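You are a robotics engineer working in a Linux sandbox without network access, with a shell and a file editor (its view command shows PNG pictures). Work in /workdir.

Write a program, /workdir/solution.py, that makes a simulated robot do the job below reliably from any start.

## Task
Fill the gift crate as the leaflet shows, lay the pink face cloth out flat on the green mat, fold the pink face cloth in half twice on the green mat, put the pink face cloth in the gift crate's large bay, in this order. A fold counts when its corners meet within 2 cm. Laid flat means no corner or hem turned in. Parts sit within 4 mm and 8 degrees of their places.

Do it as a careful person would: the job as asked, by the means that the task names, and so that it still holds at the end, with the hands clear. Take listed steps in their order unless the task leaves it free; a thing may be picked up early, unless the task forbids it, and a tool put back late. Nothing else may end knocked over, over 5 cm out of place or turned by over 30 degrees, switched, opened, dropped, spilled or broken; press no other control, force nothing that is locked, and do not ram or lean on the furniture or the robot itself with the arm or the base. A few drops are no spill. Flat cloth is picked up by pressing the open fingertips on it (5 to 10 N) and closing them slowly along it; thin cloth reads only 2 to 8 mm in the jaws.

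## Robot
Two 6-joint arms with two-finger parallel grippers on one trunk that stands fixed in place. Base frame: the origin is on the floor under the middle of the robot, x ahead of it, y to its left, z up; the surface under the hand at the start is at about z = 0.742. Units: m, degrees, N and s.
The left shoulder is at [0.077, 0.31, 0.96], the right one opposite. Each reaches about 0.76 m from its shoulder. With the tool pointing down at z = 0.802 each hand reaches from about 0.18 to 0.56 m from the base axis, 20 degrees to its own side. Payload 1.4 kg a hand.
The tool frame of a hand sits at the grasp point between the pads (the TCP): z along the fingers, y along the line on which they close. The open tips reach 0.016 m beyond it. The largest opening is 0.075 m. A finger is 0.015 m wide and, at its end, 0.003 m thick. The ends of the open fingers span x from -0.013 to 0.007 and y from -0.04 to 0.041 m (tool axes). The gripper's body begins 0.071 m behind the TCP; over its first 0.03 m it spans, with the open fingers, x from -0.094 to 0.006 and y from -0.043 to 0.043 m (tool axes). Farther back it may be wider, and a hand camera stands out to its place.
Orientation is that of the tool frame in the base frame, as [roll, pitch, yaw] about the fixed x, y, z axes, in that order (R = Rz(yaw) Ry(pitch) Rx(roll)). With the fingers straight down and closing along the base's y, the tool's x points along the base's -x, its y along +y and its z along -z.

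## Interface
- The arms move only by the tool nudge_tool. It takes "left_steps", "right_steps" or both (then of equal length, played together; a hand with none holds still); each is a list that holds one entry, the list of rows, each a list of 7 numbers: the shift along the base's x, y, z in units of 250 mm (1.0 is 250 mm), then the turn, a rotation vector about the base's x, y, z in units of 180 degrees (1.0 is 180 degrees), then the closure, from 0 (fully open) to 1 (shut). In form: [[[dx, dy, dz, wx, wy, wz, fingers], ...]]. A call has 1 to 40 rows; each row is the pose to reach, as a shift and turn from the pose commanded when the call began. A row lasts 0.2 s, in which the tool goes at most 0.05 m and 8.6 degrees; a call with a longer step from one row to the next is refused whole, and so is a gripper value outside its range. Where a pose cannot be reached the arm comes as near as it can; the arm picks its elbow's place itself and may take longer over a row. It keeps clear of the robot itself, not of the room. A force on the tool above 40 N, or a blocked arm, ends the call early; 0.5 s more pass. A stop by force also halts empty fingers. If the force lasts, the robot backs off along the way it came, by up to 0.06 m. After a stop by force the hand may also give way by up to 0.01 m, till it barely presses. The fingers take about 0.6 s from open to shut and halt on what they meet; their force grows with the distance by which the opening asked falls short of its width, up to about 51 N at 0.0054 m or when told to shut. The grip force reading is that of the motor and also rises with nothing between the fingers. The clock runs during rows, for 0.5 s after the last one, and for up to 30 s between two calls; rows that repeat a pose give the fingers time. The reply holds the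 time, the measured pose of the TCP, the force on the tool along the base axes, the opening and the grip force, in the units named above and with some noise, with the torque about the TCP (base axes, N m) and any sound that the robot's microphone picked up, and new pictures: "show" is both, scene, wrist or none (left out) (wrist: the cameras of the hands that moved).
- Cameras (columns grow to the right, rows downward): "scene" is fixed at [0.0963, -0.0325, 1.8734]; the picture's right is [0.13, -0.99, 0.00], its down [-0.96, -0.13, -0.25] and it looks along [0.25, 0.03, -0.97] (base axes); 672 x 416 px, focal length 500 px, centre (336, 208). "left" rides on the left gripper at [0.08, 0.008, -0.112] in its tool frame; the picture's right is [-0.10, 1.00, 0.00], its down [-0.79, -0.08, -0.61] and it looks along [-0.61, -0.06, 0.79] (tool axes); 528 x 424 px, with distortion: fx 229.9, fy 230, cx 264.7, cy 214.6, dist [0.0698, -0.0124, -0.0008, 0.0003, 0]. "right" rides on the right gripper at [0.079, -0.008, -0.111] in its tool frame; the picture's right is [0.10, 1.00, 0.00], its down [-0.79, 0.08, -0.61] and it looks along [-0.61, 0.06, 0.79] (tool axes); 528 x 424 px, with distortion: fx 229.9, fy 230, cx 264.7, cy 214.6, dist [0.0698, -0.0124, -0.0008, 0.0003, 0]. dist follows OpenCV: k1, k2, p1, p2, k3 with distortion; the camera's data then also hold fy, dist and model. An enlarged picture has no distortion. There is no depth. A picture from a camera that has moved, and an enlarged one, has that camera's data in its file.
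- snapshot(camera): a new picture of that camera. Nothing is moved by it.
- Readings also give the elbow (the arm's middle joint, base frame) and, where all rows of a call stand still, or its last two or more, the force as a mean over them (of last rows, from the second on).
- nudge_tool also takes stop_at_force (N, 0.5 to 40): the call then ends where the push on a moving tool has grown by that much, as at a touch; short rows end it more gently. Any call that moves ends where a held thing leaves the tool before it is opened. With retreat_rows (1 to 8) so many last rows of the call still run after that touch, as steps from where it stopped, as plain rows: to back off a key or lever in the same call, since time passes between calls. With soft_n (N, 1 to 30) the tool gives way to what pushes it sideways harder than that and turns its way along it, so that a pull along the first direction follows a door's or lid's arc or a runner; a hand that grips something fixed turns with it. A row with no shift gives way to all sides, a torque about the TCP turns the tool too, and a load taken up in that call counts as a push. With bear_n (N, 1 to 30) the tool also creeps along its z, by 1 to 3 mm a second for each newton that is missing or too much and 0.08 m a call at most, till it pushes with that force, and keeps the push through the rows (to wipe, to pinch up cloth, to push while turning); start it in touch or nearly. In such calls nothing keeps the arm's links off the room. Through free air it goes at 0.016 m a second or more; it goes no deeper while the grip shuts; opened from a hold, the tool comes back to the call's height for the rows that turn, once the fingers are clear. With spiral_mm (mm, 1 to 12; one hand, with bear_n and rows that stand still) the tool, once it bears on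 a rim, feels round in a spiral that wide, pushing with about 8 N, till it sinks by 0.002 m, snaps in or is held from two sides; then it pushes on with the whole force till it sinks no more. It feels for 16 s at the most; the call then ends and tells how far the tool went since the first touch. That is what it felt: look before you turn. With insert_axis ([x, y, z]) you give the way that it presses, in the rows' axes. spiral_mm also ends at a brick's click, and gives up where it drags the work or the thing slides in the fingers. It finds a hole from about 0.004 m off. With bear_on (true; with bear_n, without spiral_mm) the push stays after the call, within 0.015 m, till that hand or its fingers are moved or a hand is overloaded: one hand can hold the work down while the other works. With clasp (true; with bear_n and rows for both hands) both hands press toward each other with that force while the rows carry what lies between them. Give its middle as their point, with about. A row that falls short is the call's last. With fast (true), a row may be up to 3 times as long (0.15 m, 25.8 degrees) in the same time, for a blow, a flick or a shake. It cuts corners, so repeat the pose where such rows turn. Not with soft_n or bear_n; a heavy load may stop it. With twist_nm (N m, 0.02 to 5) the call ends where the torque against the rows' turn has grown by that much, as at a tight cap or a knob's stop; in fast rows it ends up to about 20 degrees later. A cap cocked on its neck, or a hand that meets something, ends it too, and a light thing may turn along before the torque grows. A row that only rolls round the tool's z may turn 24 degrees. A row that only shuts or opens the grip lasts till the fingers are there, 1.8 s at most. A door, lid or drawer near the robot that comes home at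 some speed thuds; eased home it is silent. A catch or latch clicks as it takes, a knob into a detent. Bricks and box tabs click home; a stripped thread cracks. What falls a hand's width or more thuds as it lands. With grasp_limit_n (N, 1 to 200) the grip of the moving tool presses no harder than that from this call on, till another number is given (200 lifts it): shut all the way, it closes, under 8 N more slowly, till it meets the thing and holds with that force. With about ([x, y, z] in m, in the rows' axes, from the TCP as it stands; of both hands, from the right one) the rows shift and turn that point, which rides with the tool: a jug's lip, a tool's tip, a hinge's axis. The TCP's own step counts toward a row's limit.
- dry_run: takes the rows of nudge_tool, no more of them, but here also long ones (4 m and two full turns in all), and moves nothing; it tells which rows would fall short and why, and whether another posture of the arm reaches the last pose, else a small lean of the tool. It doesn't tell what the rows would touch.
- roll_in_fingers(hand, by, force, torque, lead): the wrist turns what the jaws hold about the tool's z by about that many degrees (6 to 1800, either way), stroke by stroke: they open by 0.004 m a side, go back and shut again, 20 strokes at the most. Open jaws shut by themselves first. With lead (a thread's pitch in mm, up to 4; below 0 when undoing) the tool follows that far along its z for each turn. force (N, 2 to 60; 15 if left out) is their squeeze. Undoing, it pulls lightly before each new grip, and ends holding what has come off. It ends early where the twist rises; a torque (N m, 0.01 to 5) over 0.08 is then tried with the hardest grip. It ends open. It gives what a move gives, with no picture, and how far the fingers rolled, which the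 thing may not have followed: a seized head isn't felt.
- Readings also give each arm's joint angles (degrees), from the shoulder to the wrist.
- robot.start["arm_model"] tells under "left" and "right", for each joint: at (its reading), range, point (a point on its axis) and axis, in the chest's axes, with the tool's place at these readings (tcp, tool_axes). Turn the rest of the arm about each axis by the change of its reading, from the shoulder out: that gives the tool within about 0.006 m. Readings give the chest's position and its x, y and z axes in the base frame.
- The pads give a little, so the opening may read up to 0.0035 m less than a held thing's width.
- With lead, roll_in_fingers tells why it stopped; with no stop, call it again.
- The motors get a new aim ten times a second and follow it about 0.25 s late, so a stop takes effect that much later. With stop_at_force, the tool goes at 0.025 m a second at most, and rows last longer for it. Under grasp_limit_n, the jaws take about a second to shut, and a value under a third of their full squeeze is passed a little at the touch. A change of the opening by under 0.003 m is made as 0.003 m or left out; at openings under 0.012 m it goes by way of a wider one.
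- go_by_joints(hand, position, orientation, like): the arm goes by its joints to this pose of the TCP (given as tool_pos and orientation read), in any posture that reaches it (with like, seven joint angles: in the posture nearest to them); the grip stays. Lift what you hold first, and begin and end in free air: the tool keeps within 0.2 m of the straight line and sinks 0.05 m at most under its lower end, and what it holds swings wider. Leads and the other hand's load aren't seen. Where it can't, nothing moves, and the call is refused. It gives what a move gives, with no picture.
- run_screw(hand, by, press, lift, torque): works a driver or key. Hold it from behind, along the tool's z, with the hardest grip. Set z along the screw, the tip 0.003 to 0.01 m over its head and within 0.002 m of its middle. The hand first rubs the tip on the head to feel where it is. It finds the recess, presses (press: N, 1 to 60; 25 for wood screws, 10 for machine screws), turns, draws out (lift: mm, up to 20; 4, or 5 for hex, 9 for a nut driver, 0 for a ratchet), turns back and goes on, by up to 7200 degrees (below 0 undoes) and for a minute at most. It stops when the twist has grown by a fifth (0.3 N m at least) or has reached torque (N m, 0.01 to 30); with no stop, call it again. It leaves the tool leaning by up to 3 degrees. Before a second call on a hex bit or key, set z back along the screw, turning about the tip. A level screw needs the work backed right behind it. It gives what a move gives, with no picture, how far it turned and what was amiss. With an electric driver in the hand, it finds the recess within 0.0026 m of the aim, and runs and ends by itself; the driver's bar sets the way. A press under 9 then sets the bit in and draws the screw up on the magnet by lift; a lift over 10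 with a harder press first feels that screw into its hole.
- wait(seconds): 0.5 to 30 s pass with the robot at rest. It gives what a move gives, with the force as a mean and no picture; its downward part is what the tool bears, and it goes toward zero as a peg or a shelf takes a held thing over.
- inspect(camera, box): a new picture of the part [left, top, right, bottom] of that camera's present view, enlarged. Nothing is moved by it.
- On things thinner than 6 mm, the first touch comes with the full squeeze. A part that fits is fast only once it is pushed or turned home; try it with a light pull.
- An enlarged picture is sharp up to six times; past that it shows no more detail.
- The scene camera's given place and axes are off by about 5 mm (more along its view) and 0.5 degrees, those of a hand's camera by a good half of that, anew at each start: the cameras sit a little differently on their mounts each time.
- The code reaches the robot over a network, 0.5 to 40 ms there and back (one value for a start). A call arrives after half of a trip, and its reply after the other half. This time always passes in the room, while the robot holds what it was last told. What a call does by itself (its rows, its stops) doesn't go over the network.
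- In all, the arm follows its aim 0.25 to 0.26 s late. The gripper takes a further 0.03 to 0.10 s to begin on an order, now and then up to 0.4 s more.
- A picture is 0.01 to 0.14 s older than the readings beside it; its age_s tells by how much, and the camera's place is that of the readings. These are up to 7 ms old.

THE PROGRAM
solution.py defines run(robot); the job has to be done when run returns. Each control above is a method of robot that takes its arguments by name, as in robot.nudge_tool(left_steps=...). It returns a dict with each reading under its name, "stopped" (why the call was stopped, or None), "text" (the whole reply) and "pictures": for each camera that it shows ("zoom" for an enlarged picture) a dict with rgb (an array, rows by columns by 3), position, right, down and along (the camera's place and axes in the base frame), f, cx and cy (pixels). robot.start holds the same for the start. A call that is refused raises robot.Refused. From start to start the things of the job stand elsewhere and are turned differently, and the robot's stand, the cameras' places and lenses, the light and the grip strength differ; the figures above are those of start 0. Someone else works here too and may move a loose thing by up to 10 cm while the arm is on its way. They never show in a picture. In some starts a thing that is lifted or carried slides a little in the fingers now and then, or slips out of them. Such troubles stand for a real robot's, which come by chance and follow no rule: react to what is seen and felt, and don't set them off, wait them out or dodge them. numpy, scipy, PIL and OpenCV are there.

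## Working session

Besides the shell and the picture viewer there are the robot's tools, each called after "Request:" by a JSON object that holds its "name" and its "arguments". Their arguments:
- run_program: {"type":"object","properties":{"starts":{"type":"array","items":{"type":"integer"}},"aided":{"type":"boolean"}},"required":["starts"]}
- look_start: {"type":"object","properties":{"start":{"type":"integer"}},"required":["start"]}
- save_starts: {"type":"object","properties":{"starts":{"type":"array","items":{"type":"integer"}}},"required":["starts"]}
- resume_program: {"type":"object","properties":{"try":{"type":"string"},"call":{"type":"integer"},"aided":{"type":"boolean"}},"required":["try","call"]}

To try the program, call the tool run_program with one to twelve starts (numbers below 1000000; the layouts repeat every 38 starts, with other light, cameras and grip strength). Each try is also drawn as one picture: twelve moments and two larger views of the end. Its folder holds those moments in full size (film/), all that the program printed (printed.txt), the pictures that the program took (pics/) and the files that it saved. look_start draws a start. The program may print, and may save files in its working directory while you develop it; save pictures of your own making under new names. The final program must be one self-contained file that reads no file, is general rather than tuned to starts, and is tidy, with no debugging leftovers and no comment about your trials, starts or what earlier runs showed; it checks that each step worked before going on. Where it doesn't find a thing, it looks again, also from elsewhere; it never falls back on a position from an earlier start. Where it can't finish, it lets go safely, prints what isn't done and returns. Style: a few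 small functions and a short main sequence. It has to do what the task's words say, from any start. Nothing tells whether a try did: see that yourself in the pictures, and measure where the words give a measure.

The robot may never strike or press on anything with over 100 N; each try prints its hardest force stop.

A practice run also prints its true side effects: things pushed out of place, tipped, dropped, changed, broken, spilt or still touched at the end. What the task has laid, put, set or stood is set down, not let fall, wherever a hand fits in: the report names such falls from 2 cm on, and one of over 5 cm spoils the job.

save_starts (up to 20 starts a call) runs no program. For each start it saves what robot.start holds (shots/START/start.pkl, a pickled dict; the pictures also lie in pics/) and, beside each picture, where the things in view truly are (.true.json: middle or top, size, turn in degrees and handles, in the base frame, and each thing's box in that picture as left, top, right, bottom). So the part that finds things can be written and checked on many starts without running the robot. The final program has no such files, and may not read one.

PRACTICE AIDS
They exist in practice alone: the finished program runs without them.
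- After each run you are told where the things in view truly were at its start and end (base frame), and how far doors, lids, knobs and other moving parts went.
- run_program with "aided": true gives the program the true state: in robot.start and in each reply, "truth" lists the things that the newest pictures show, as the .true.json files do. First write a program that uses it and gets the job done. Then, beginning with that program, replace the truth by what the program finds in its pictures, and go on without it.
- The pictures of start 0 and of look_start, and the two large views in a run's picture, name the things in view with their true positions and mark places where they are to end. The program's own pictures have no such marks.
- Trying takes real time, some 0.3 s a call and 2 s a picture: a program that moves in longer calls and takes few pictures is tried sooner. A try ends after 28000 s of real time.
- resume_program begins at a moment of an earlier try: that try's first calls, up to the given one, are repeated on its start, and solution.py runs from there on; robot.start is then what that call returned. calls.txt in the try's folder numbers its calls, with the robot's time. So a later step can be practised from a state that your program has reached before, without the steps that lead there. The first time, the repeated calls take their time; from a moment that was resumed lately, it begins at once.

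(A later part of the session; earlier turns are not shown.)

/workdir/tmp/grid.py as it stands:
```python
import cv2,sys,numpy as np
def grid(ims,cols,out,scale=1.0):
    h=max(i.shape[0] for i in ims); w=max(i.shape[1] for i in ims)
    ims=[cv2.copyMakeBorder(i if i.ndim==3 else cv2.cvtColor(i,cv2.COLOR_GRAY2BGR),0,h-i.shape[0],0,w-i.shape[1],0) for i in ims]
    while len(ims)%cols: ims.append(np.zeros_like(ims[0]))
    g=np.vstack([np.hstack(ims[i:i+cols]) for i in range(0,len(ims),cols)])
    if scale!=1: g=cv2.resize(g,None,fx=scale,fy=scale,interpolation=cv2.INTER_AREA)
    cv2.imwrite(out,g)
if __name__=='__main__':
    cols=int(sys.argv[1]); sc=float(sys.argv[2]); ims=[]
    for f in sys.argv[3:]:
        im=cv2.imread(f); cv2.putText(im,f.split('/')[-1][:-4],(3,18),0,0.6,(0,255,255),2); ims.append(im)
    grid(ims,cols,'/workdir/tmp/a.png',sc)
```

```bash
cd /workdir && grep -v -E "left\?|TEXT" runs/048_start27/log.txt | cut -c1-210 | head -120
```

```text
 38    67 crate lack 0.0120 moved 0.0117
 38    67 PLAN soap dish 8.9 left yaw -80 lean 10 roll 0 gap 75 to [250,-165,742] yaw -105 tip 0
 42    79 hover True [-0.2, -0.1, -0.1] err [-0.6, -0.1, 1.3] tilt 0 fit 1.0/1.00
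 47    84 down [-3.1, -0.9, 1.6] gap 0.0554
 50    91 held [-0.4, -1.0, -0.2] [-0.2  0.4 -0.4] err [-7.6, -0.8, 4.6] tilt 1 fit 0.8/1.00
 53    94 stood 4.2 fit 0.8/1.00
 55    98 PLAN soap dish 1.9 right yaw 75 lean -0 roll 0 gap 69 to [227,-311,759] yaw -90 tip 0.0
 60   114 hover True [9.0, 0.8, 1.5] err [1.9, -0.0, 1.0] tilt 0 fit 0.9/0.99
 64   119 down [1.7, -0.7, 0.7] gap 0.0554
 69   128 held [0.8, 1.1, -0.2] [-0.3 -0.8  0.4] err [0.7, 1.3, 1.0] tilt 1 fit 0.8/0.93
 72   131  aim [-2.6, 0.8, -27.8] crate 220 0.83 z 0.7729 f [0. 0. 1.]
 75   133  aim [-0.5, -0.4, -14.6] crate 177 0.82 z 0.7729 f [-0. -0.  1.]
 78   136  aim [0.2, -1.5, -1.9] crate 171 0.89 z 0.7731 f [ 0. -1.  1.]
 81   139  aim [0.2, -1.8, -2.0] crate 167 0.87 z 0.7729 f [ 1. -1.  1.]
 85   143 PLAN round soap 10.8 left yaw -30 lean 10 roll 0 gap 75 to [265,-165,742] yaw -120 tip 0
 89   153 hover True [-1.7, -0.7, -1.2] err [-1.2, -0.1, -0.2] tilt 0 fit 1.0/0.93
 94   159 down [-2.5, 0.8, 2.4] gap 0.0496
 97   165 held [0.5, -0.7, -1.1] [-0. -0.  0.] err [-1.6, 1.3, 0.5] tilt 1 fit 0.7/0.99
101   170 stood 1.6 fit 0.7/0.99
103   173 PLAN round soap 5.4 right yaw 45 lean -0 roll 0 gap 75 to [228,-309,782] yaw -0 tip 0.0
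108   188 hover True [5.0, 1.5, -0.5] err [0.2, 0.7, -0.5] tilt 0 fit 1.0/1.00
111   192 down [2.5, 0.7, -0.1] gap 0.0499
116   197 held [0.7, 0.5, 0.3] [0. 0. 0.] err [0.9, 1.0, -0.4] tilt 0 fit 0.7/0.94
125   205 held [-0.2, 0.0, -0.1] [0. 0. 0.] err [1.2, 0.9, -0.2] tilt 1 fit 0.7/0.95
134   213 held [-0.3, 0.1, -0.0] [ 0.  0. -0.] err [0.6, 0.8, 0.7] tilt 0 fit 0.7/0.96
143   221 held [0.2, -0.0, 0.2] [ 0.  0. -0.] err [0.8, 1.5, 0.4] tilt 1 fit 0.7/0.95
150   231 held [-1.4, -0.5, -0.3] [-0.  0.  0.] err [1.7, -0.7, 0.6] tilt 1 fit 0.7/1.00
155   235 stood 0.3 fit 0.7/1.00
157   239 PLAN round soap 5.2 right yaw 90 lean -0 roll 0 gap 75 to [229,-309,779] yaw -0 tip 0.0
160   243 hover True [2.3, -1.2, -0.5] err [1.1, 0.5, -0.5] tilt 0 fit 1.0/0.85
163   247 down [0.2, 1.9, -0.4] gap 0.0502
168   254 held [0.8, -0.1, -0.6] [0. 0. 0.] err [0.5, 0.7, 0.4] tilt 1 fit 0.7/0.90
178   261 held [-0.1, -0.1, -0.2] [0. 0. 0.] err [-0.5, 0.0, 2.2] tilt 1 fit 0.6/0.99
184   265 held [0.1, 0.1, -0.1] [0. 0. 0.] err [-0.4, 0.1, 1.7] tilt 1 fit 0.6/0.99
190   269 held [0.0, -0.1, 0.0] [0. 0. 0.] err [-0.1, 0.1, 1.9] tilt 1 fit 0.6/0.98
193   271 held [0.1, 0.1, 0.2] [0. 0. 0.] err [0.1, -0.0, 1.9] tilt 1 fit 0.6/0.98
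197   279 stood 11.1 fit 0.6/0.98
199   282 PLAN round soap 5.4 right yaw 91 lean -0 roll 0 gap 75 to [229,-309,779] yaw -0 tip 0.0
202   284 hover True [-1.9, 3.7, 0.9] err [-0.3, 3.9, -5.1] tilt 16 fit 1.0/0.80
205   289 down [0.7, 1.9, 0.8] gap 0.0506
210   296 held [1.6, 3.8, -6.8] [-15.5   4.2  -1.1] err [1.1, 0.5, 0.6] tilt 16 fit 0.7/0.91
213   299  aim [-0.0, -0.5, -17.7] crate 252 0.93 z 0.7716 f [-1.  1.  1.]
216   301  aim [0.5, -0.3, -6.7] crate 250 0.91 z 0.7716 f [-0.  0.  2.]
219   303  aim [2.1, 0.3, -6.9] crate 254 0.92 z 0.7719 f [-1. -0. -0.]
224   308 held [-0.1, 0.0, -0.2] [-0.  0. -0.] err [0.3, 0.9, 1.4] tilt 1 fit 0.7/0.91
227   311  aim [1.9, -2.4, -20.1] crate 261 0.95 z 0.7719 f [-0.  0.  1.]
230   313  aim [2.3, -1.3, -6.9] crate 255 0.93 z 0.7719 f [0. 0. 3.]
233   315  aim [2.9, -0.8, -7.0] crate 254 0.93 z 0.7714 f [ 1.  1. 10.]
236   318  aim [6.0, -0.1, -6.7] crate 249 0.91 z 0.7712 f [ 3.  1. 13.]
239   320  aim [6.4, 0.1, -6.5] crate 253 0.92 z 0.7713 f [ 1.  1. 15.]
242   322  aim [6.5, 0.5, -7.1] crate 254 0.93 z 0.7711 f [-0.  0. 15.]
245   324  aim [9.6, 0.8, -7.6] crate 255 0.92 z 0.7723 f [2. 0. 0.]
250   329 held [-0.0, -0.3, -0.0] [-0. -0. -0.] err [1.0, 0.1, 0.9] tilt 1 fit 0.7/0.88
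253   332  aim [-1.2, -0.1, -20.1] crate 251 0.92 z 0.7719 f [-0.  1.  1.]
256   334  aim [2.6, -0.5, -7.0] crate 248 0.91 z 0.7718 f [-1.  0.  4.]
259   337  aim [2.7, -0.2, -6.9] crate 247 0.90 z 0.7714 f [ 2.  0. 11.]
262   339  aim [5.4, -0.3, -6.9] crate 255 0.93 z 0.7710 f [ 2.  0. 15.]
265   341  aim [5.2, -0.0, -6.6] crate 254 0.92 z 0.7712 f [ 3.  0. 18.]
268   343  aim [4.9, 0.3, -6.4] crate 254 0.93 z 0.7712 f [ 2.  0. 19.]
271   346  aim [11.1, 0.5, -7.4] crate 251 0.91 z 0.7723 f [ 2. -0.  2.]
276   350 held [0.1, 0.0, 0.1] [-0. -0. -0.] err [0.4, 0.3, 1.3] tilt 1 fit 0.7/0.90
279   354  aim [-0.3, -0.7, -21.9] crate 254 0.93 z 0.7721 f [0. 0. 1.]
282   356  aim [1.6, -0.3, -6.7] crate 251 0.92 z 0.7723 f [ 0. -0.  3.]
285   358  aim [2.2, -0.3, -6.5] crate 249 0.91 z 0.7716 f [ 1.  0. 11.]
288   360  aim [5.5, -0.2, -6.4] crate 252 0.92 z 0.7712 f [ 2.  1. 14.]
291   363  aim [5.4, -0.2, -6.7] crate 247 0.90 z 0.7710 f [ 2.  0. 16.]
294   365  aim [5.1, 0.1, -6.6] crate 250 0.92 z 0.7711 f [ 3.  1. 19.]
297   367  aim [7.0, 0.5, -6.5] crate 257 0.93 z 0.7700 f [ 6.  1. 26.]
300   376 held [0.3, 0.1, 2.0] [-0.  0. -0.] err [-0.4, 0.6, -1.8] tilt 5 fit 0.7/0.67
304   379 stood 14.3 fit 0.7/0.67
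306   382 PLAN round soap 5.0 right yaw 92 lean -0 roll 0 gap 75 to [226,-309,779] yaw -0 tip 0.0
309   384 hover True [1.0, -3.4, 3.2] err [2.2, -1.0, 0.2] tilt 8 fit 1.0/0.83
314   392 down [-0.0, 2.1, 0.0] gap 0.0509
319   399 held [0.5, -2.2, 0.4] [ 5.7  1.8 -0.9] err [1.0, 0.8, 0.4] tilt 7 fit 0.7/0.93
328   407 held [-0.0, 0.2, -0.1] [ 0.  0. -0.] err [1.0, 0.7, 0.2] tilt 3 fit 0.7/0.94
337   414 held [-0.1, 0.2, -0.0] [ 0.  0. -0.] err [0.5, 1.2, 0.5] tilt 3 fit 0.7/0.93
346   422 held [0.2, -0.1, -0.1] [ 0.  0. -0.] err [1.0, 0.7, -0.3] tilt 3 fit 0.7/0.93
353   432 held [-0.2, 0.7, -0.0] [ 0.  0. -0.] err [1.3, -0.8, 0.0] tilt 2 fit 0.7/0.98
356   436 stood 2.4 fit 0.7/0.98
358   439 PLAN round soap 5.0 right yaw 106 lean -0 roll 0 gap 75 to [228,-309,779] yaw -0 tip 0.0
361   443 hover True [-0.6, -0.5, -0.2] err [0.9, -0.4, -0.2] tilt 0 fit 1.0/1.00
367   449 down [2.2, 0.0, -0.3] gap 0.0499
372   456 held [-0.2, -1.5, 0.3] [ 0. -0.  0.] err [1.0, 1.2, -0.7] tilt 1 fit 0.6/0.92
381   464 held [-0.1, -0.2, -0.1] [ 0. -0.  0.] err [1.6, 1.2, -0.0] tilt 1 fit 0.6/0.90
390   471 held [0.4, 0.3, -0.1] [ 0. -0. -0.] err [0.9, 0.7, -0.6] tilt 1 fit 0.6/0.92
399   479 held [-0.3, -0.1, 0.3] [ 0. -0.  0.] err [1.6, 1.3, -0.8] tilt 1 fit 0.6/0.91
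406   489 held [-0.2, 1.2, -0.4] [ 0. -0.  0.] err [1.1, 0.9, 0.6] tilt 1 fit 0.6/1.00
409   492 stood 0.4 fit 0.6/1.00
411   495 PLAN round soap 5.6 right yaw 45 lean -0 roll 0 gap 75 to [228,-309,779] yaw -0 tip 0.0
414   499 hover True [-0.9, 0.9, -0.5] err [0.8, 0.9, -0.5] tilt 0 fit 1.0/1.00
418   505 down [-1.5, 0.8, 0.5] gap 0.0499
423   510 held [-0.6, -0.6, -0.4] [ 0. -0.  0.] err [0.9, 0.7, -0.0] tilt 1 fit 0.7/0.84
432   518 held [-0.3, -0.0, 0.4] [ 0. -0. -0.] err [1.3, 0.4, -0.0] tilt 1 fit 0.7/0.86
441   526 held [0.3, -0.2, 0.2] [ 0. -0. -0.] err [0.8, 1.0, 0.1] tilt 1 fit 0.7/0.87
450   534 held [-0.1, 0.2, -0.5] [ 0. -0.  0.] err [1.5, 0.4, -0.4] tilt 1 fit 0.6/0.86
457   545 held [0.6, 0.9, 0.1] [ 0. -0.  0.] err [1.5, -0.2, 0.1] tilt 1 fit 0.7/1.00
460   549 stood 0.5 fit 0.7/1.00
462   551 PLAN round soap 4.9 right yaw 106 lean -0 roll 0 gap 75 to [228,-310,779] yaw -0 tip 0.0
465   554 hover True [-0.3, 0.1, 0.1] err [0.9, -0.4, 0.1] tilt 0 fit 1.0/0.94
468   558 down [1.7, -0.7, -0.6] gap 0.0499
473   565 held [-0.9, -0.6, -0.2] [ 0. -0.  0.] err [1.6, 1.2, -0.7] tilt 1 fit 0.6/0.85
482   573 held [0.5, 0.1, 0.1] [ 0. -0.  0.] err [1.0, 0.3, -0.2] tilt 1 fit 0.6/0.92
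491   581 held [-0.5, 0.1, -0.1] [ 0. -0.  0.] err [1.8, 1.1, -0.3] tilt 1 fit 0.6/0.94
500   588 held [0.2, -0.1, -0.0] [ 0. -0.  0.] err [1.0, 0.6, -0.5] tilt 1 fit 0.6/0.88
507   599 held [0.7, 0.9, -0.3] [ 0. -0.  0.] err [0.6, -0.1, 0.6] tilt 1 fit 0.6/1.00
512   604 stood 1.2 fit 0.6/1.00
514   607 PLAN round soap 5.5 right yaw 90 lean -0 roll 0 gap 75 to [228,-309,779] yaw -0 tip 0.0
517   611 hover True [0.4, -0.4, 0.3] err [1.0, -0.6, 0.3] tilt 0 fit 1.0/1.00
523   618 down [0.3, -0.4, 0.1] gap 0.0499
528   624 held [-1.3, -0.4, -0.2] [-0. -0.  0.] err [1.2, 1.2, -0.6] tilt 1 fit 0.6/0.90
537   632 held [0.1, 0.0, 0.3] [ 0. -0.  0.] err [1.6, 1.5, 0.2] tilt 1 fit 0.6/0.85
546   640 held [0.1, -0.1, -0.1] [ 0. -0.  0.] err [1.5, 1.1, -0.4] tilt 2 fit 0.6/0.91
555   648 held [0.1, 0.0, 0.3] [ 0. -0.  0.] err [1.7, 0.5, -0.4] tilt 1 fit 0.6/0.89
562   656 held [-0.1, -0.0, -0.2] [-0. -0.  0.] err [0.4, 0.4, 1.2] tilt 2 fit 0.6/0.90
567   665 stood -0.4 fit 0.6/0.90
569   669 PLAN round soap 5.0 right yaw 121 lean -0 roll 0 gap 75 to [228,-309,778] yaw -0 tip 0.0
572   672 hover True [2.2, -0.6, 0.7] err [0.9, 0.3, 0.7] tilt 0 fit 1.0/1.00
576   677 down [0.1, 0.5, -0.6] gap 0.0499
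581   685 held [-0.2, -0.5, 0.3] [ 0. -0.  0.] err [1.4, 1.2, -0.8] tilt 1 fit 0.6/0.87
590   693 held [-0.2, -0.1, 0.2] [ 0. -0.  0.] err [1.6, 1.4, -0.2] tilt 1 fit 0.7/0.85
```

```bash
cd /workdir && ls runs/048_start27; sed -n 1,400p runs/048_start27/log.txt | awk '$1>=111 && $1<=135' | cut -c1-400; grep -n "" runs/048_start27/calls.txt | sed -n 112,130p | cut -c1-260; cat src/c_arm.py
```

```text
calls.txt
film
film.png
log.txt
pics
printed.txt
solution.py
v042_hover.jpg
v050_held.jpg
v060_hover.jpg
v069_held.jpg
v072_left.jpg
v075_left.jpg
v078_left.jpg
v081_left.jpg
v085_left.jpg
v089_hover.jpg
v097_held.jpg
v108_hover.jpg
v116_held.jpg
v125_held.jpg
v134_held.jpg
v143_held.jpg
v150_held.jpg
v160_hover.jpg
v168_held.jpg
v178_held.jpg
v184_held.jpg
v190_held.jpg
v193_held.jpg
v202_hover.jpg
v210_held.jpg
v213_left.jpg
v216_left.jpg
v219_left.jpg
v224_held.jpg
v227_left.jpg
v230_left.jpg
v233_left.jpg
v236_left.jpg
v239_left.jpg
v242_left.jpg
v245_left.jpg
v250_held.jpg
v253_left.jpg
v256_left.jpg
v259_left.jpg
v262_left.jpg
v265_left.jpg
v268_left.jpg
v271_left.jpg
v276_held.jpg
v279_left.jpg
v282_left.jpg
v285_left.jpg
v288_left.jpg
v291_left.jpg
v294_left.jpg
v297_left.jpg
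v300_held.jpg
v309_hover.jpg
v319_held.jpg
v328_held.jpg
v337_held.jpg
v346_held.jpg
v353_held.jpg
v361_hover.jpg
v372_held.jpg
v381_held.jpg
v390_held.jpg
v399_held.jpg
v406_held.jpg
v414_hover.jpg
v423_held.jpg
v432_held.jpg
v441_held.jpg
v450_held.jpg
v457_held.jpg
v465_hover.jpg
v473_held.jpg
v482_held.jpg
v491_held.jpg
v500_held.jpg
v507_held.jpg
v517_hover.jpg
v528_held.jpg
v537_held.jpg
v546_held.jpg
v555_held.jpg
v562_held.jpg
v572_hover.jpg
v581_held.jpg
v590_held.jpg
v599_held.jpg
v608_held.jpg
v615_held.jpg
v623_hover.jpg
v631_held.jpg
v640_held.jpg
v649_held.jpg
v659_held.jpg
v662_held.jpg
v671_hover.jpg
v681_held.jpg
v690_held.jpg
v699_held.jpg
v708_held.jpg
v715_held.jpg
111   192 down [2.5, 0.7, -0.1] gap 0.0499
116   197 held [0.7, 0.5, 0.3] [0. 0. 0.] err [0.9, 1.0, -0.4] tilt 0 fit 0.7/0.94
125   205 held [-0.2, 0.0, -0.1] [0. 0. 0.] err [1.2, 0.9, -0.2] tilt 1 fit 0.7/0.95
134   213 held [-0.3, 0.1, -0.0] [ 0.  0. -0.] err [0.6, 0.8, 0.7] tilt 0 fit 0.7/0.96
112:112 195.2 s nudge_tool
113:113 196.2 s wait
114:114 196.2 s inspect
115:115 197.4 s wait
116:116 197.4 s inspect
117:117 199.2 s nudge_tool
118:118 200.3 s wait
119:119 200.3 s inspect
120:120 200.5 s inspect
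121:121 202.9 s nudge_tool
122:122 204.0 s wait
123:123 204.0 s inspect
124:124 205.1 s wait
125:125 205.2 s inspect
126:126 207.1 s nudge_tool
127:127 208.1 s wait
128:128 208.1 s inspect
129:129 208.3 s inspect
130:130 210.8 s nudge_tool

# ---------------------------------------------------------------- arms

JOINTS = [0, 1, 3, 4, 5, 6]  # the third reading belongs to no joint
UPPER_ARM, FOREARM, WRIST, HAND, HAND_OFFSET, ELBOW_STRAIGHT = 0.2638, 0.2522, 0.0743, 0.165, 0.0441, 13.6
CAMERA = np.array([0.08, 0.0, -0.112])
FINGER_EDGE = np.array([[0.0056, 0.0080, -0.012], [0.0056, 0.0055, 0.002], [0.0056, 0.0030, 0.016],
                        [0.0056, 0.0006, 0.016], [-0.0018, -0.0002, 0.016], [-0.022, 0.0007, 0.0]])
FINGER_BASE = np.array([[0.0056, 0.024, -0.05], [0.0056, 0.027, -0.065], [0.0056, 0.0, -0.065], [-0.08, 0.0, -0.05]])
PALM = np.array(list(itertools.product((-0.094, 0.006), (-0.048, 0.048), (-0.06, -0.15))))


def both_fingers(points, gap):
    one = points + [0, gap / 2, 0]
    return one, one * [1, -1, 1]


def hand_points(position, turn, opening=OPEN):
    """Points on a hand at this pose, and how far the hand reaches round each."""
    corners = np.r_[FINGER_EDGE[[4, 2, 0]], FINGER_BASE[[1, 3]], FINGER_EDGE[5:]]
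    finger = np.r_[corners, polyline(corners, 3)[:, 0]]
    points = np.r_[np.linspace(CAMERA, [0.115, 0, -0.16], 3), np.linspace([-0.044, 0, -0.11], [-0.044, 0, -0.24], 3),
                   np.concatenate(both_fingers(finger, opening)), [[0.042, 0, -0.07]],
                   PALM[::2], polyline(PALM[[0, 4, 6, 2]], 4)[:, 0]]
    return position + points @ turn.T, np.r_[[0.022] * 3, [0.04] * 3, np.zeros(len(points) - 6)]


class Arm:
    """Kinematics and the latest readings of one arm."""

    def __init__(self, name, start):
        model, chest = start["arm_model"][name], np.array(start["chest position"])
        self.name, self.side = name, 1 if name == "left" else -1
        self.zero, self.limits = np.array(model["at"]), np.array(model["range"])
        self.points, self.axes = np.array(model["point"]) + chest, np.array(model["axis"], float)
        self.home = np.array(model["tcp"]) + chest, np.array(model["tool_axes"]).T
        self.base = at(self.points[0], self.points[1, 2])
        self.opening, self.failures = OPEN, []
        self.finger_fits = [(np.zeros(3), np.eye(3) / 0.003 ** 2)]
        self.read(start)
        camera = start["pictures"][name]
        self.mount = (self.turn.T @ (camera["position"] - self.position),
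                      self.turn.T @ np.stack([camera["right"], camera["down"], camera["along"]], 1))

    def read(self, reply):
        self.position = np.array(reply[self.name + "_tool_pos"])
        self.turn = Rotation.from_euler("xyz", reply[self.name + "_orientation"], degrees=True).as_matrix()
        self.joints = np.array(reply[self.name + "_joint angles"])
        self.gap = reply[self.name + "_finger_gap"]
        self.force = np.array(reply.get(self.name + "_mean force", reply[self.name + "_ft_force"]))

    @property
    def finger_offset(self):
        """Where the fingers are seen by the hand's camera, against where they should be (tool axes)."""
        return np.linalg.solve(sum(w for _, w in self.finger_fits), sum(w @ x for x, w in self.finger_fits))

    def forward(self, joints):
        """The tool's position and axes, and a point and the axis of each joint."""
        turn, shift, lines = np.eye(3), np.zeros(3), []
        for i in JOINTS:
            lines.append((turn @ self.points[i] + shift, turn @ self.axes[i]))
            step = rot(self.axes[i] * np.radians(joints[i] - self.zero[i]))
            turn, shift = turn @ step, shift + turn @ (self.points[i] - step @ self.points[i])
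        return turn @ self.home[0] + shift, turn @ self.home[1], lines

    def inverse(self, position, turn):
        """Joint angles for a pose; beyond reach the elbow's angle falls below straight."""
        along = turn[:, 2]
        wrist = position - HAND * along - HAND_OFFSET * turn[:, 0] - self.base
        out = unit(at(wrist, 0.0))
        pitch = np.arctan2(along @ out, along[2]) % (2 * np.pi)
        r, h = wrist @ out - 0.02 - WRIST * np.sin(pitch), wrist[2] - WRIST * np.cos(pitch)
        cosine = np.clip((r * r + h * h - UPPER_ARM ** 2 - FOREARM ** 2) / (2 * UPPER_ARM * FOREARM), -1, None)
        bend = np.arccos(min(cosine, 1))
        shoulder = np.degrees(np.arctan2(r, h) - np.arctan2(FOREARM * np.sin(bend), UPPER_ARM + FOREARM * np.cos(bend)))
        elbow = np.degrees(bend) + ELBOW_STRAIGHT - 60 * max(cosine - 1, 0)
        yaw_axis = np.cos(pitch) * out - np.sin(pitch) * UP
        roll = np.degrees(np.arctan2(np.cross(yaw_axis, turn[:, 0]) @ along, yaw_axis @ turn[:, 0]))
        swing = np.degrees(np.arcsin(np.clip(along @ np.cross(UP, out), -1, 1)))
        return np.array([-self.side * bearing(out), shoulder, 0, elbow, np.degrees(pitch) - shoulder - elbow,
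                         90 + self.side * swing, -self.side * roll])

    def slack(self, position, turn):
        """Degrees left to the nearest joint limit or to a stretched elbow; below zero the pose is out of reach."""
        joints = self.inverse(position, turn)
        room = np.minimum(joints - self.limits[:, 0], self.limits[:, 1] - joints)[JOINTS]
        return min(room.min(), (joints[3] - ELBOW_STRAIGHT - 6) / 2)

    def within_reach(self, position, turn):
        """This pose, or where it is too far, the same place of the fingertips with the tool leaning outward."""
        tips, axis = position + TIP * turn[:, 2], np.cross(unit(at(position - self.base, 0.0)), UP)
        for tilt in np.radians(np.arange(0, 40, 0.5)):
            leaning = rot(tilt * axis) @ turn
            joints = self.inverse(tips - TIP * leaning[:, 2], leaning)
            if joints[3] > ELBOW_STRAIGHT + 7 and joints[4] < self.limits[4, 1] - 1.5:
                return tips - TIP * leaning[:, 2], leaning
        return position, turn

    def outward(self, xy):
        return bearing(np.asarray(xy)[:2] - self.base[:2])

    def distance(self, xy):
        return length(np.asarray(xy)[:2] - self.base[:2])


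def twist_columns(lines, pivot):
    return np.array([np.r_[np.cross(axis, pivot - point), axis] for point, axis in lines]).T


@dataclass
class Stance:
    """How the unknown errors move one camera in one posture. Twists are a shift of the pivot and a turn."""
    camera: str
    joints: np.ndarray
    shared: np.ndarray
    own: np.ndarray
    play: np.ndarray

    @staticmethod
    def of(camera, pivot, arm=None, joints=np.zeros(7)):
        slide = np.eye(6)[:, :2] * 0.012
        shared = np.c_[slide, twist_columns([([0.4, 0, MAT_Z], UP)], pivot) * 0.02]
        if arm is None:
            return Stance(camera, joints, shared, np.diag([0.006] * 3 + [0.009] * 3), np.diag([1e-4] * 6))
        _, turn, lines = arm.forward(joints)
        jacobian = twist_columns(lines, pivot)
        mount = np.kron(np.diag([0.007, 0.03]), turn)
        return Stance(camera, joints, shared, np.c_[mount, jacobian * 0.025, np.eye(6)[:, :3] * 0.003],
                      jacobian * np.radians([0.35, 0.35, 0.45, 0.6, 0.7, 0.9]))

    def covariance(self, other):
        common = self.shared @ other.shared.T
        if self.camera != other.camera:
            return common
        apart = length(self.joints - other.joints)
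        alike = 1.5 * np.exp(-0.5 * (apart / 60) ** 2) + 0.25 * np.exp(-apart / 6)
        return common + self.own @ other.own.T + alike * self.play @ other.play.T


class Calibration:
    """Learns from pictures of known things how far the cameras are from where they are read (a Gaussian process)."""

    def __init__(self):
        self.records, self.gram, self.weights = [], np.zeros((0, 0)), np.zeros(0)

    def cross(self, stance):
        blocks = [stance.covariance(old) @ root.T for old, root, _ in self.records]
        return np.concatenate(blocks, 1) if blocks else np.zeros((6, 0))

    def twist(self, stance):
        return self.cross(stance) @ self.weights

    def doubt(self, stance):
        cross = self.cross(stance)
        known = cross @ np.linalg.solve(self.gram, cross.T)
        return stance.covariance(stance) - known + 0.06 * stance.play @ stance.play.T + 1e-8 * np.eye(6)

    def learn(self, stance, correction, information):
        """Take in a fit that corrected twist(stance), made with doubt(stance) as its prior."""
        values, vectors = np.linalg.eigh(information)
        root = (vectors * np.sqrt(np.maximum(values, 1.0))).T
        measured = root @ self.twist(stance) + root @ correction + np.linalg.solve(
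            root.T, np.linalg.solve(self.doubt(stance), correction))
        cross = root @ self.cross(stance)
        own = root @ (stance.covariance(stance) + 0.03 * stance.play @ stance.play.T) @ root.T + np.eye(6)
        self.gram = np.block([[self.gram, cross.T], [cross, own]])
        self.records.append((stance, root, measured))
        self.weights = np.linalg.solve(self.gram, np.concatenate([m for _, _, m in self.records]))
```

```bash
cd /workdir && grep -n "TEXT" runs/048_start27/log.txt | cut -c1-520 | head -12; grep -c TEXT runs/048_start*/log.txt; sed -n 1,80p dev/dbg.py
```

```text
38:  TEXT 173 nudge_tool right hand out of reach, approached as far as the arm can: row 1 (row 1: the arm would meet the robot's body; short by 0.01 m and 0.0 degrees)
40:  TEXT 179 nudge_tool right hand out of reach, approached as far as the arm can: row 1 (row 1: the arm would meet the robot's body; short by 0.03 m and 0.0 degrees)
42:  TEXT 185 nudge_tool right hand out of reach, approached as far as the arm can: row 1 (row 1: the arm would meet the robot's body; short by 0.03 m and 0.0 degrees)
44:  TEXT 191 nudge_tool right hand out of reach, approached as far as the arm can: row 1 (row 1: the arm would meet the robot's body; short by 0.029 m and 0.0 degrees)
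103:  TEXT 303 nudge_tool right hand out of reach, approached as far as the arm can: row 1 (row 1: the arm would meet the robot's body; short by 0.006 m and 2.0 degrees)
105:  TEXT 306 nudge_tool right hand out of reach, approached as far as the arm can: row 3 (row 3: the arm would meet the robot's body; short by 0.008 m and 0.0 degrees)
107:  TEXT 307 nudge_tool right hand out of reach, approached as far as the arm can: row 1 (row 1: the arm would meet the robot's body; short by 0.027 m and 0.0 degrees)
111:  TEXT 320 nudge_tool right hand out of reach, approached as far as the arm can: row 5 (row 5: the arm would meet the robot's body; short by 0.007 m and 0.0 degrees)
113:  TEXT 329 nudge_tool right hand out of reach, approached as far as the arm can: row 5 (row 5: the arm would meet the robot's body; short by 0.005 m and 0.0 degrees)
115:  TEXT 338 nudge_tool right hand out of reach, approached as far as the arm can: row 5 (row 5: the arm would meet the robot's body; short by 0.008 m and 0.0 degrees)
117:  TEXT 347 nudge_tool right hand out of reach, approached as far as the arm can: row 5 (row 5: the arm would meet the robot's body; short by 0.005 m and 0.0 degrees)
124:  TEXT 373 nudge_tool right hand out of reach, approached as far as the arm can: row 5 (row 5: the arm would meet the robot's body; short by 0.006 m and 0.0 degrees)
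runs/048_start24/log.txt:1
runs/048_start25/log.txt:5
runs/048_start26/log.txt:8
runs/048_start27/log.txt:41
runs/048_start28/log.txt:0
runs/048_start29/log.txt:3
runs/048_start30/log.txt:6
runs/048_start31/log.txt:1
runs/048_start32/log.txt:5
runs/048_start33/log.txt:1
runs/048_start34/log.txt:1
runs/048_start35/log.txt:3

# ---- DEV helpers
import pickle, os
np.set_printoptions(precision=4, suppress=True, linewidth=200)
KEEP_VIEWS=False
def log(*a):
    with open('log.txt','a') as f: print(*a, file=f)
def mm(v): return (np.asarray(v)*1000).round(1).tolist()
def truth(r,name):
    for t in r.get('truth',[]):
        if t['name']==name: return t
class Spy:
    def __init__(s,robot): s.r=robot; s.start=robot.start; s.Refused=robot.Refused; s.n=0; s.last=robot.start; s.T={}; s.note(robot.start); s.clock=0
    def odd(s,k,r):
        t=[l for l in r.get('text','').split('\n') if any(w in l for w in ('short','reach','clear','limit','sound','thud','left the'))]
        if t: log('  TEXT',s.n,k,' | '.join(t)[:400])
    def note(s,r):
        for t in r.get('truth',[]): s.T[t['name']]=t
    def __getattr__(s,k):
        def f(**kw):
            s.n+=1; r=getattr(s.r,k)(**kw); s.last=r; s.note(r); s.odd(k,r); s.clock=r.get('clock',s.clock); return r
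        return f
class _P(pickle.Pickler):
    def persistent_id(s,o):
        if isinstance(o,type) and globals().get(o.__name__) is o and o.__module__==Rig.__module__: return o.__name__
        if isinstance(o,type(log)) and globals().get(o.__name__) is o: return o.__name__
        if isinstance(o,Spy): return 'None'
class _U(pickle.Unpickler):
    def persistent_load(s,k): return globals().get(k)
def dump(o,path):
    with open(path,'wb') as f: _P(f).dump(o)
def undump(path):
    with open(path,'rb') as f: return _U(f).load()
def save_state(rig,name,*extra):
    dump((rig,extra),f'{name}.pkl'); log('STATE',name,'call',rig.robot.n)
def shot(rig,tag,top=0.85):
    P=np.concatenate([at(rig.mat_corners(),z) for z in (MAT_Z,top)])
    v=rig.picture('scene',rig.box('scene',P)); rig.nshot=getattr(rig,'nshot',0)+1
    cv2.imwrite(f's{rig.nshot:02d}_{tag}.png',v.rgb[:,:,::-1].astype(np.uint8)); t=rig.robot.T.get('pink face cloth')
    if t: log('  film',tag,t['lies_open'],t['top_z'],offs(t))
    return t
def brief(rig,tag,arms=None):
    log(tag,(rig.robot.last.get('stopped') or '')[:70] if 'touch' not in tag else '',*[f"{a.name[0]} {mi(rig.pose(a)[0]+TIP*rig.pose(a)[1][:,2])} f{mi(a.force/1000)} gap{a.gap*1000:.1f}" for a in arms or rig.arms])
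def note(rig,text,view=None,part=None):
    r=rig.robot; out=f'{r.n:3d} {r.clock:5.0f} {text}'
    t=part and isinstance(r,Spy) and r.T.get(part.name)
    if t and part.position is not None and view is not None:
        off=rig.mat-np.array(r.T['green mat']['top'][:2]); out+=f" err {mm(part.position+part.axes[:,2]*part.size[2]/2-np.array(t['centre'])-np.r_[off,0])} tilt {t['tilt']}"
    if part is not None and hasattr(part,'fit'): out+=f' fit {part.fit.seen.mean():.1f}/{part.fit.share:.2f}'
    log(out)
    if view is not None and getattr(rig,'last_saved',None)!=r.n:
        rig.last_saved=r.n; im=np.ascontiguousarray(view.rgb[:,:,::-1]).astype(np.uint8)
        if part is not None and part.position is not None:
            for p in view.project(part.outline(view)[::2,0]):
                if abs(p).max()<5000: cv2.circle(im,tuple(np.rint(p*16).astype(int)),10,(0,255,0),-1,cv2.LINE_AA,4)
        cv2.imwrite(f'v{r.n:03d}_{text.split()[0].strip("?")}.jpg',im)
        if KEEP_VIEWS: dump((replace(view,rgb=view.rgb.astype(np.uint8)),part and replace(part),rig.mat,dict(r.T),[(rig.pose(a),a.gap) for a in rig.arms]),f'v{r.n:03d}.pkl')
def film(rig,tag):
    shot(rig,tag,0.95)
def note_cloth(rig,cl,views):
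    r=rig.robot; t=r.T.get('pink face cloth'); q=cl.frame(rig.mat_yaw)
    out=f'{r.n:3d} {r.clock:5.0f} CLOTH {cl.area/CLOTH**2:.3f} {'FLAT' if cl.is_flat() else ''} {mi(length(q-np.roll(q,-1,0)))} {mi(length(q[:2]-q[2:]))} mid {mi(cl.middle-rig.mat)}'
    im=cv2.resize(cv2.cvtColor(np.uint8((cl.evidence+1)*60),cv2.COLOR_GRAY2BGR),None,fx=2,fy=2); px=lambda p:(np.asarray(p)-cl.points[0,0])/STEP*2+0.5
    P=cv2.resize(np.float32(cl.points),None,fx=2,fy=2); acc=[(v.sample(v.rgb,v.project(at(P,0.747))),v.shows(v.project(at(P,0.747)))) for v in views[:-1]]
    im=np.ascontiguousarray((sum(a*s[...,None] for a,s in acc)/np.maximum(sum(s*1. for a,s in acc),1)[...,None])[:,:,::-1].astype(np.uint8))
    for p in px(cl.outline)[::2]: cv2.circle(im,tuple(np.rint(p).astype(int)),0,(255,255,0))
    for p in px(q): cv2.circle(im,tuple(np.rint(p).astype(int)),3,(0,255,0),1)
    if t:
        c=np.array(t['own_corners'])[:,:2]+true_off(rig); d=length(c[:,None]-c[None]); out+=f" | open {t['lies_open']} top {t['top_z']} {offs(t)}"
        for p in px(c): cv2.circle(im,tuple(np.rint(p).astype(int)),2,(0,0,255),-1)
    m=px(cl.middle).astype(int).clip(190,490); cv2.imwrite(f'c{r.n:03d}.png',np.ascontiguousarray(im[m[1]-190:m[1]+190,m[0]-190:m[0]+190].transpose(1,0,2)[::-1,::-1])); log(out)
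    dump((rig.mat,[replace(v,rgb=v.rgb.astype(np.uint8)) for v in views],dict(r.T)),f'c{r.n:03d}.pkl')
def true_off(rig):
    if not hasattr(rig,'off'): rig.off=rig.mat-(np.array([t for t in rig.robot.start['truth'] if t['name']=='green mat'][0]['top'][:2]) if any(t['name']=='green mat' for t in rig.robot.start.get('truth',[])) else np.array(rig.robot.T['green mat']['top'][:2]))
    return rig.off

def mi(v): return str(np.rint(np.asarray(v)*1000).astype(int).tolist()).replace(' ','')
def offs(t):
    c=np.array(t['own_corners'])[:,:2]; d=length(c[:,None]-c[None])
    if t['lies_open']>0.7: return 'd '+mi(d[np.triu_indices(4,1)])
```

View /workdir/runs/048_start27/film.png

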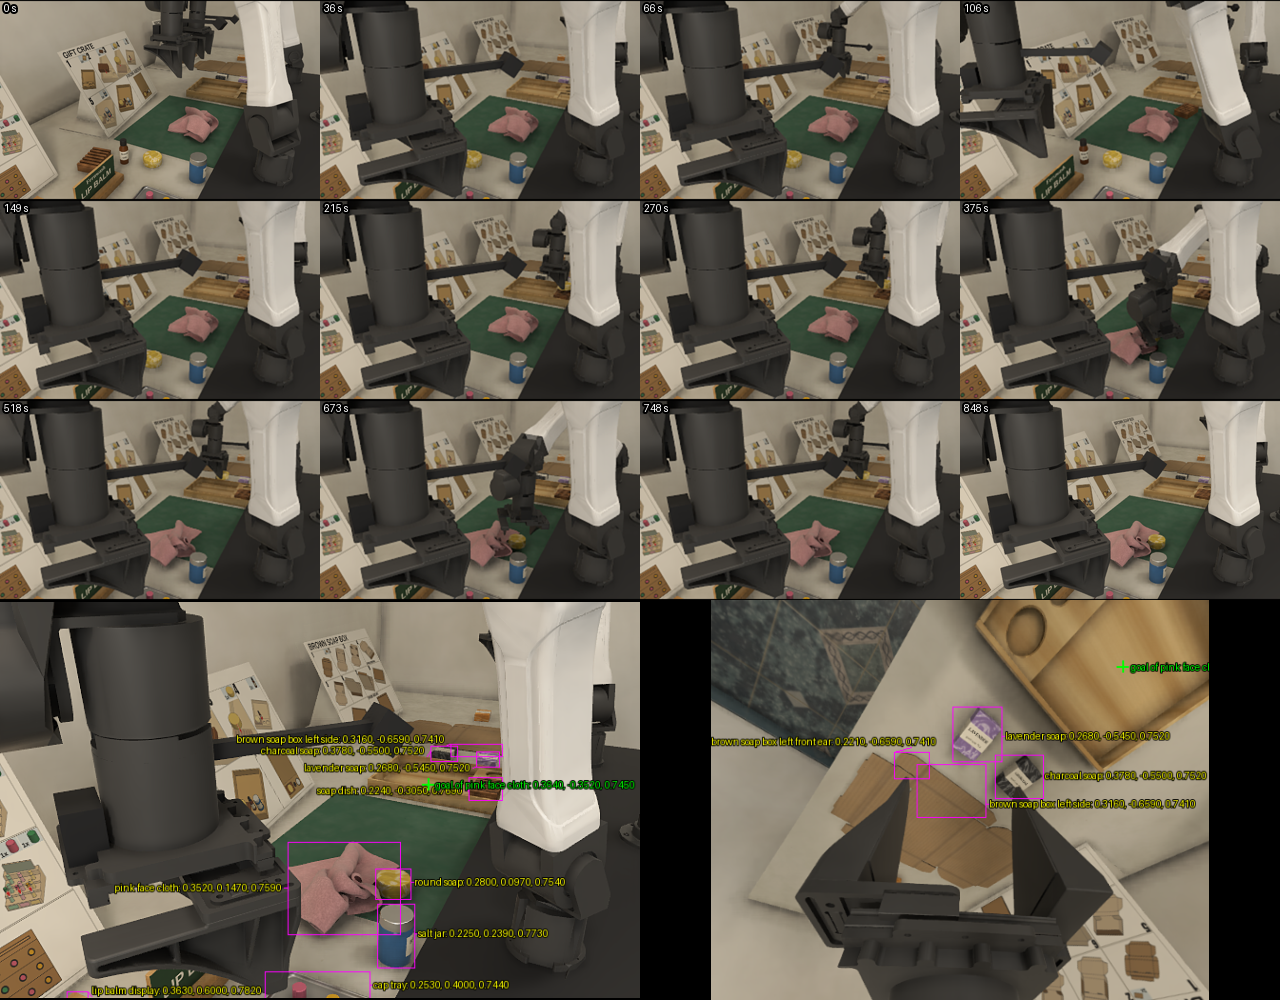

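```bash
cd /workdir && ls runs/048_start27/pics | sed -n 1,200p | grep -v json | tr '\n' ' ' | cut -c1-1500; cat src/f_bench.py; awk '$1>=100 && $1<=126' runs/048_start27/log.txt | cut -c1-200
```

```text
000_left.png 000_right.png 000_scene.png 001_zoom.png 003_zoom.png 005_zoom.png 006_zoom.png 012_zoom.png 016_zoom.png 020_zoom.png 024_zoom.png 029_zoom.png 033_zoom.png 037_zoom.png 038_zoom.png 042_zoom.png 048_zoom.png 054_zoom.png 064_zoom.png 077_zoom.png 086_zoom.png 088_zoom.png 091_zoom.png 095_zoom.png 098_zoom.png 101_zoom.png 106_zoom.png 111_zoom.png 120_zoom.png 133_zoom.png 140_zoom.png 142_zoom.png 145_zoom.png 146_zoom.png 150_zoom.png 152_zoom.png 155_zoom.png 156_zoom.png 159_zoom.png 161_zoom.png 165_zoom.png 166_zoom.png 169_zoom.png 171_zoom.png 174_zoom.png 175_zoom.png 179_zoom.png 190_zoom.png 196_zoom.png 198_zoom.png 202_zoom.png 203_zoom.png 206_zoom.png 207_zoom.png 209_zoom.png 212_zoom.png 213_zoom.png 215_zoom.png 218_zoom.png 219_zoom.png 221_zoom.png 225_zoom.png 234_zoom.png 241_zoom.png 243_zoom.png 246_zoom.png 250_zoom.png 253_zoom.png 256_zoom.png 258_zoom.png 261_zoom.png 264_zoom.png 267_zoom.png 271_zoom.png 274_zoom.png 277_zoom.png 280_zoom.png 283_zoom.png 285_zoom.png 288_zoom.png 292_zoom.png 295_zoom.png 298_zoom.png 301_zoom.png 304_zoom.png 307_zoom.png 310_zoom.png 312_zoom.png 316_zoom.png 319_zoom.png 322_zoom.png 325_zoom.png 328_zoom.png 331_zoom.png 334_zoom.png 338_zoom.png 347_zoom.png 356_zoom.png 358_zoom.png 361_zoom.png 


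# ---------------------------------------------------------------- what is known of the table

STANDING = np.array([0.007, 0.007, 0.0015, 0.7, 0.7, 5])  # doubts about a pose: m along and degrees about its axes
LOOSE, FIXED = np.array([0.003, 0.003, 0.003, 3, 3, 3]), np.array([0.0002, 0.0002, 0.0002, 0.1, 0.1, 0.1])


class Bench:
    """The crate, the parts, and the free room that the latest pictures show between other things."""

    def __init__(self, rig):
        self.rig, self.parts, self.crate = rig, leaflet_parts(), None
        self.seated, self.maps = [], []

    def others(self, part):
        return [other for other in self.parts if other is not part and other.position is not None]

    def apart_from(self, view, part):
        """A view without the other parts that may hide this one."""
        far = np.inf if part is None or part.position is None else length(part.position - view.position) + 0.03
        return view.without([piece for other in self.others(part) for piece in other.pieces
                             if length(other.position - view.position) < far and not (
                                 other in self.seated and part is not None and part.place[2] > other.place[2])])

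    def room_map(self, view):
        """A view in which each pixel tells how far it is from anything that is neither table, mat, hand nor part."""
        view = self.apart_from(view, None)
        ground = np.uint8(is_ground(view.tint(cv2.GaussianBlur(view.rgb, (0, 0), 1.0))) > 0.3)
        ground = cv2.morphologyEx(ground | view.hidden, cv2.MORPH_OPEN, disc(view.f / 60))
        return replace(view, rgb=cv2.distanceTransform(ground, cv2.DIST_L2, 3) - cv2.distanceTransform(1 - ground, cv2.DIST_L2, 3))

    def room(self, points, part):
        """How far these points are at least from everything but this part, which may lie in a hollow of the cloth."""
        seen, z = np.full(points.shape[:-1], -np.inf), points[..., 2]
        for view in self.maps:
            pixels, depth = view.project(points), (points - view.position) @ view.axes[:, 2]
            seen = np.where(view.shows(pixels), np.maximum(seen, view.sample(view.rgb, pixels) * depth / view.f), seen)
        hollow = part.heights.min() + 0.4 * (length((points - part.middle)[..., :2]) - part.size[0] / 2 - 0.01)
        top = np.where(self.rig.off_mat(points) < 0, np.minimum(hollow, SAFE_Z - 0.03), SAFE_Z - 0.01)
        room = np.maximum(np.where(np.isinf(seen), 0.012, seen), np.minimum(z - top, self.rig.off_leaflets(points)))
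        local = ((points - self.crate.position) @ self.crate.axes)[..., :2]
        in_crate = np.where(local[..., 0] < INSERT_EDGE, 3 * (z - INSERT_Z + 0.006),
                            np.maximum(z - RIM_Z, (BAY_SIZE / 2 - abs(local - BAY)).min(-1)))
        beside = self.crate.beyond(points) if self.crate.beyond(part.middle) > 0 else -1
        room = np.where(self.crate.beyond(points) < 0.02, np.maximum(in_crate, beside), room)
        return np.min([room] + [other.distance(points) for other in self.others(part)], 0)

    def survey(self, wanted, attempt=0):
        """Look round for the crate and these parts, by each hand's camera and the fixed one."""
        rig, views = self.rig, []
        lane = at([rig.on_mat(x, y) for x in (-0.15, 0.05, 0.3) for y in (0.15, 0.36)] + [rig.on_mat(-0.1, 0)], MAT_Z)
        middle = at([rig.on_mat(x, y) for x in (-0.17, 0.15) for y in (0.15, -0.2, -0.42)], MAT_Z)
        for arm, points, count in ((rig.left, lane, 4), (rig.right, middle, 3)):
            rig.park(rig.other(arm))
            views += [rig.look(arm.name) for _ in tour(rig, arm, points, count, apart=35 + 10 * attempt)]
        views.append(rig.look("scene", np.r_[lane, middle]))
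        for part in wanted:
            part.position = None
        for part in wanted:
            spot(part, [self.apart_from(view, part) for view in views], rig.on_mat(0.05, 0.05), 0.48)
        self.crate = spot_crate([self.apart_from(view, None) for view in views[-4:]], rig.on_mat(0, -0.2), 0.5) or self.crate
        for part in wanted:
            if part.position is None:
                self.identify(part, views, rig.mat, 0.7)
        self.maps = [self.room_map(view) for view in views]

    def look_round(self, place, size):
        way = self.rig.nearer(place).outward(place)
        return look_along(self.rig, block((size, size), TABLE_Z, 0.82, place[:2]), [way - 50, way + 50])

    def identify(self, part, views, around, radius):
        """Find a part however it lies: by its colour in these views, then by its outline from near by."""
        for place in colour_spots(part, [self.apart_from(view, part) for view in views], around, radius):
            near = [self.apart_from(view, part) for view in self.look_round(place, 0.11)[1]]
            found = pose_near(part, near, place)
            note_found(self.rig, part, place, views, near)
            if found:
                return

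    def search(self, part, around):
        """Look for a part that has fallen or been moved near this place."""
        part.position = None
        self.identify(part, self.look_round(around, 0.2)[0] or [self.rig.look("scene")], around, 0.35)

    def refit(self, view, part, spread=STANDING):
        """Correct a part's pose by a view. Returns whether it is there."""
        view = self.apart_from(view, part)
        found, fit = fit_part(view, part, spread)
        part.fit = fit
        if is_shown(view, found, fit):
            part.position, part.axes = found.position, found.axes
            return True
        return False

    def has_left(self, view, part, spread):
        """Whether a part's outline, its foot aside, lies clearly better elsewhere than within this doubt."""
        view, foot = self.apart_from(view, part), 0.011 * (part.place[2] < INSERT_Z)
        (here, near), (there, free) = (fit_part(view, part, doubt, foot) for doubt in (spread, LOOSE))
        part.fit = near
        note(self.rig, f'  left? {near.score:.2f} {free.score:.2f} {mm(there.position - here.position)} {np.degrees(rotvec(there.axes @ here.axes.T)).round(1)}', view, here)
        apart = length(there.middle - here.middle) + 0.025 * length(rotvec(there.axes @ here.axes.T))
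        return near.share < 0.4 or (free.score > near.score + 0.15 and apart > 0.0015)

    def refit_crate(self, view, shift=0.004):
        """Correct the crate's pose by a view, and with it that of the parts in it. Returns whether it is there."""
        guess = Crate(self.crate.position, level(self.crate.axes))
        crate, fit = guess.fitted(self.apart_from(view, None), (shift, shift, 0.002, 0.7, 0.7, 300 * shift))
        self.fit = fit
        if fit.met.sum() < 50 or fit.share < 0.6:
            return False
        self.crate = crate
        for part in self.seated:
            part.position, part.axes = crate.place(part.place), crate.axes
        return True

    def shows_seated(self, view, part):
        """Whether a view shows a part in its place in the crate."""
        self.refit_crate(view)
        part.position, part.axes = self.crate.place(part.place), self.crate.axes
        return not self.has_left(view, part, (0.001, 0.001, 0.0007, 0.5, 0.5, 1))

    def find_crate(self, view):
        """Find the crate in a view, where it was or near there. Returns whether it was found."""
        if self.refit_crate(view, 0.003) or self.refit_crate(view, 0.02):
            return True
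        self.crate = spot_crate([view, self.rig.look("scene")], self.crate.position, 0.35) or self.crate
        return self.refit_crate(view, 0.01)
101   170 stood 1.6 fit 0.7/0.99
103   173 PLAN round soap 5.4 right yaw 45 lean -0 roll 0 gap 75 to [228,-309,782] yaw -0 tip 0.0
108   188 hover True [5.0, 1.5, -0.5] err [0.2, 0.7, -0.5] tilt 0 fit 1.0/1.00
111   192 down [2.5, 0.7, -0.1] gap 0.0499
116   197 held [0.7, 0.5, 0.3] [0. 0. 0.] err [0.9, 1.0, -0.4] tilt 0 fit 0.7/0.94
125   205 held [-0.2, 0.0, -0.1] [0. 0. 0.] err [1.2, 0.9, -0.2] tilt 1 fit 0.7/0.95
```

```bash
cd /workdir && python3 tmp/grid.py 3 0.8 runs/048_start27/pics/{140,142,145,146,258,261}_zoom.png
```

```text
(no output)
```

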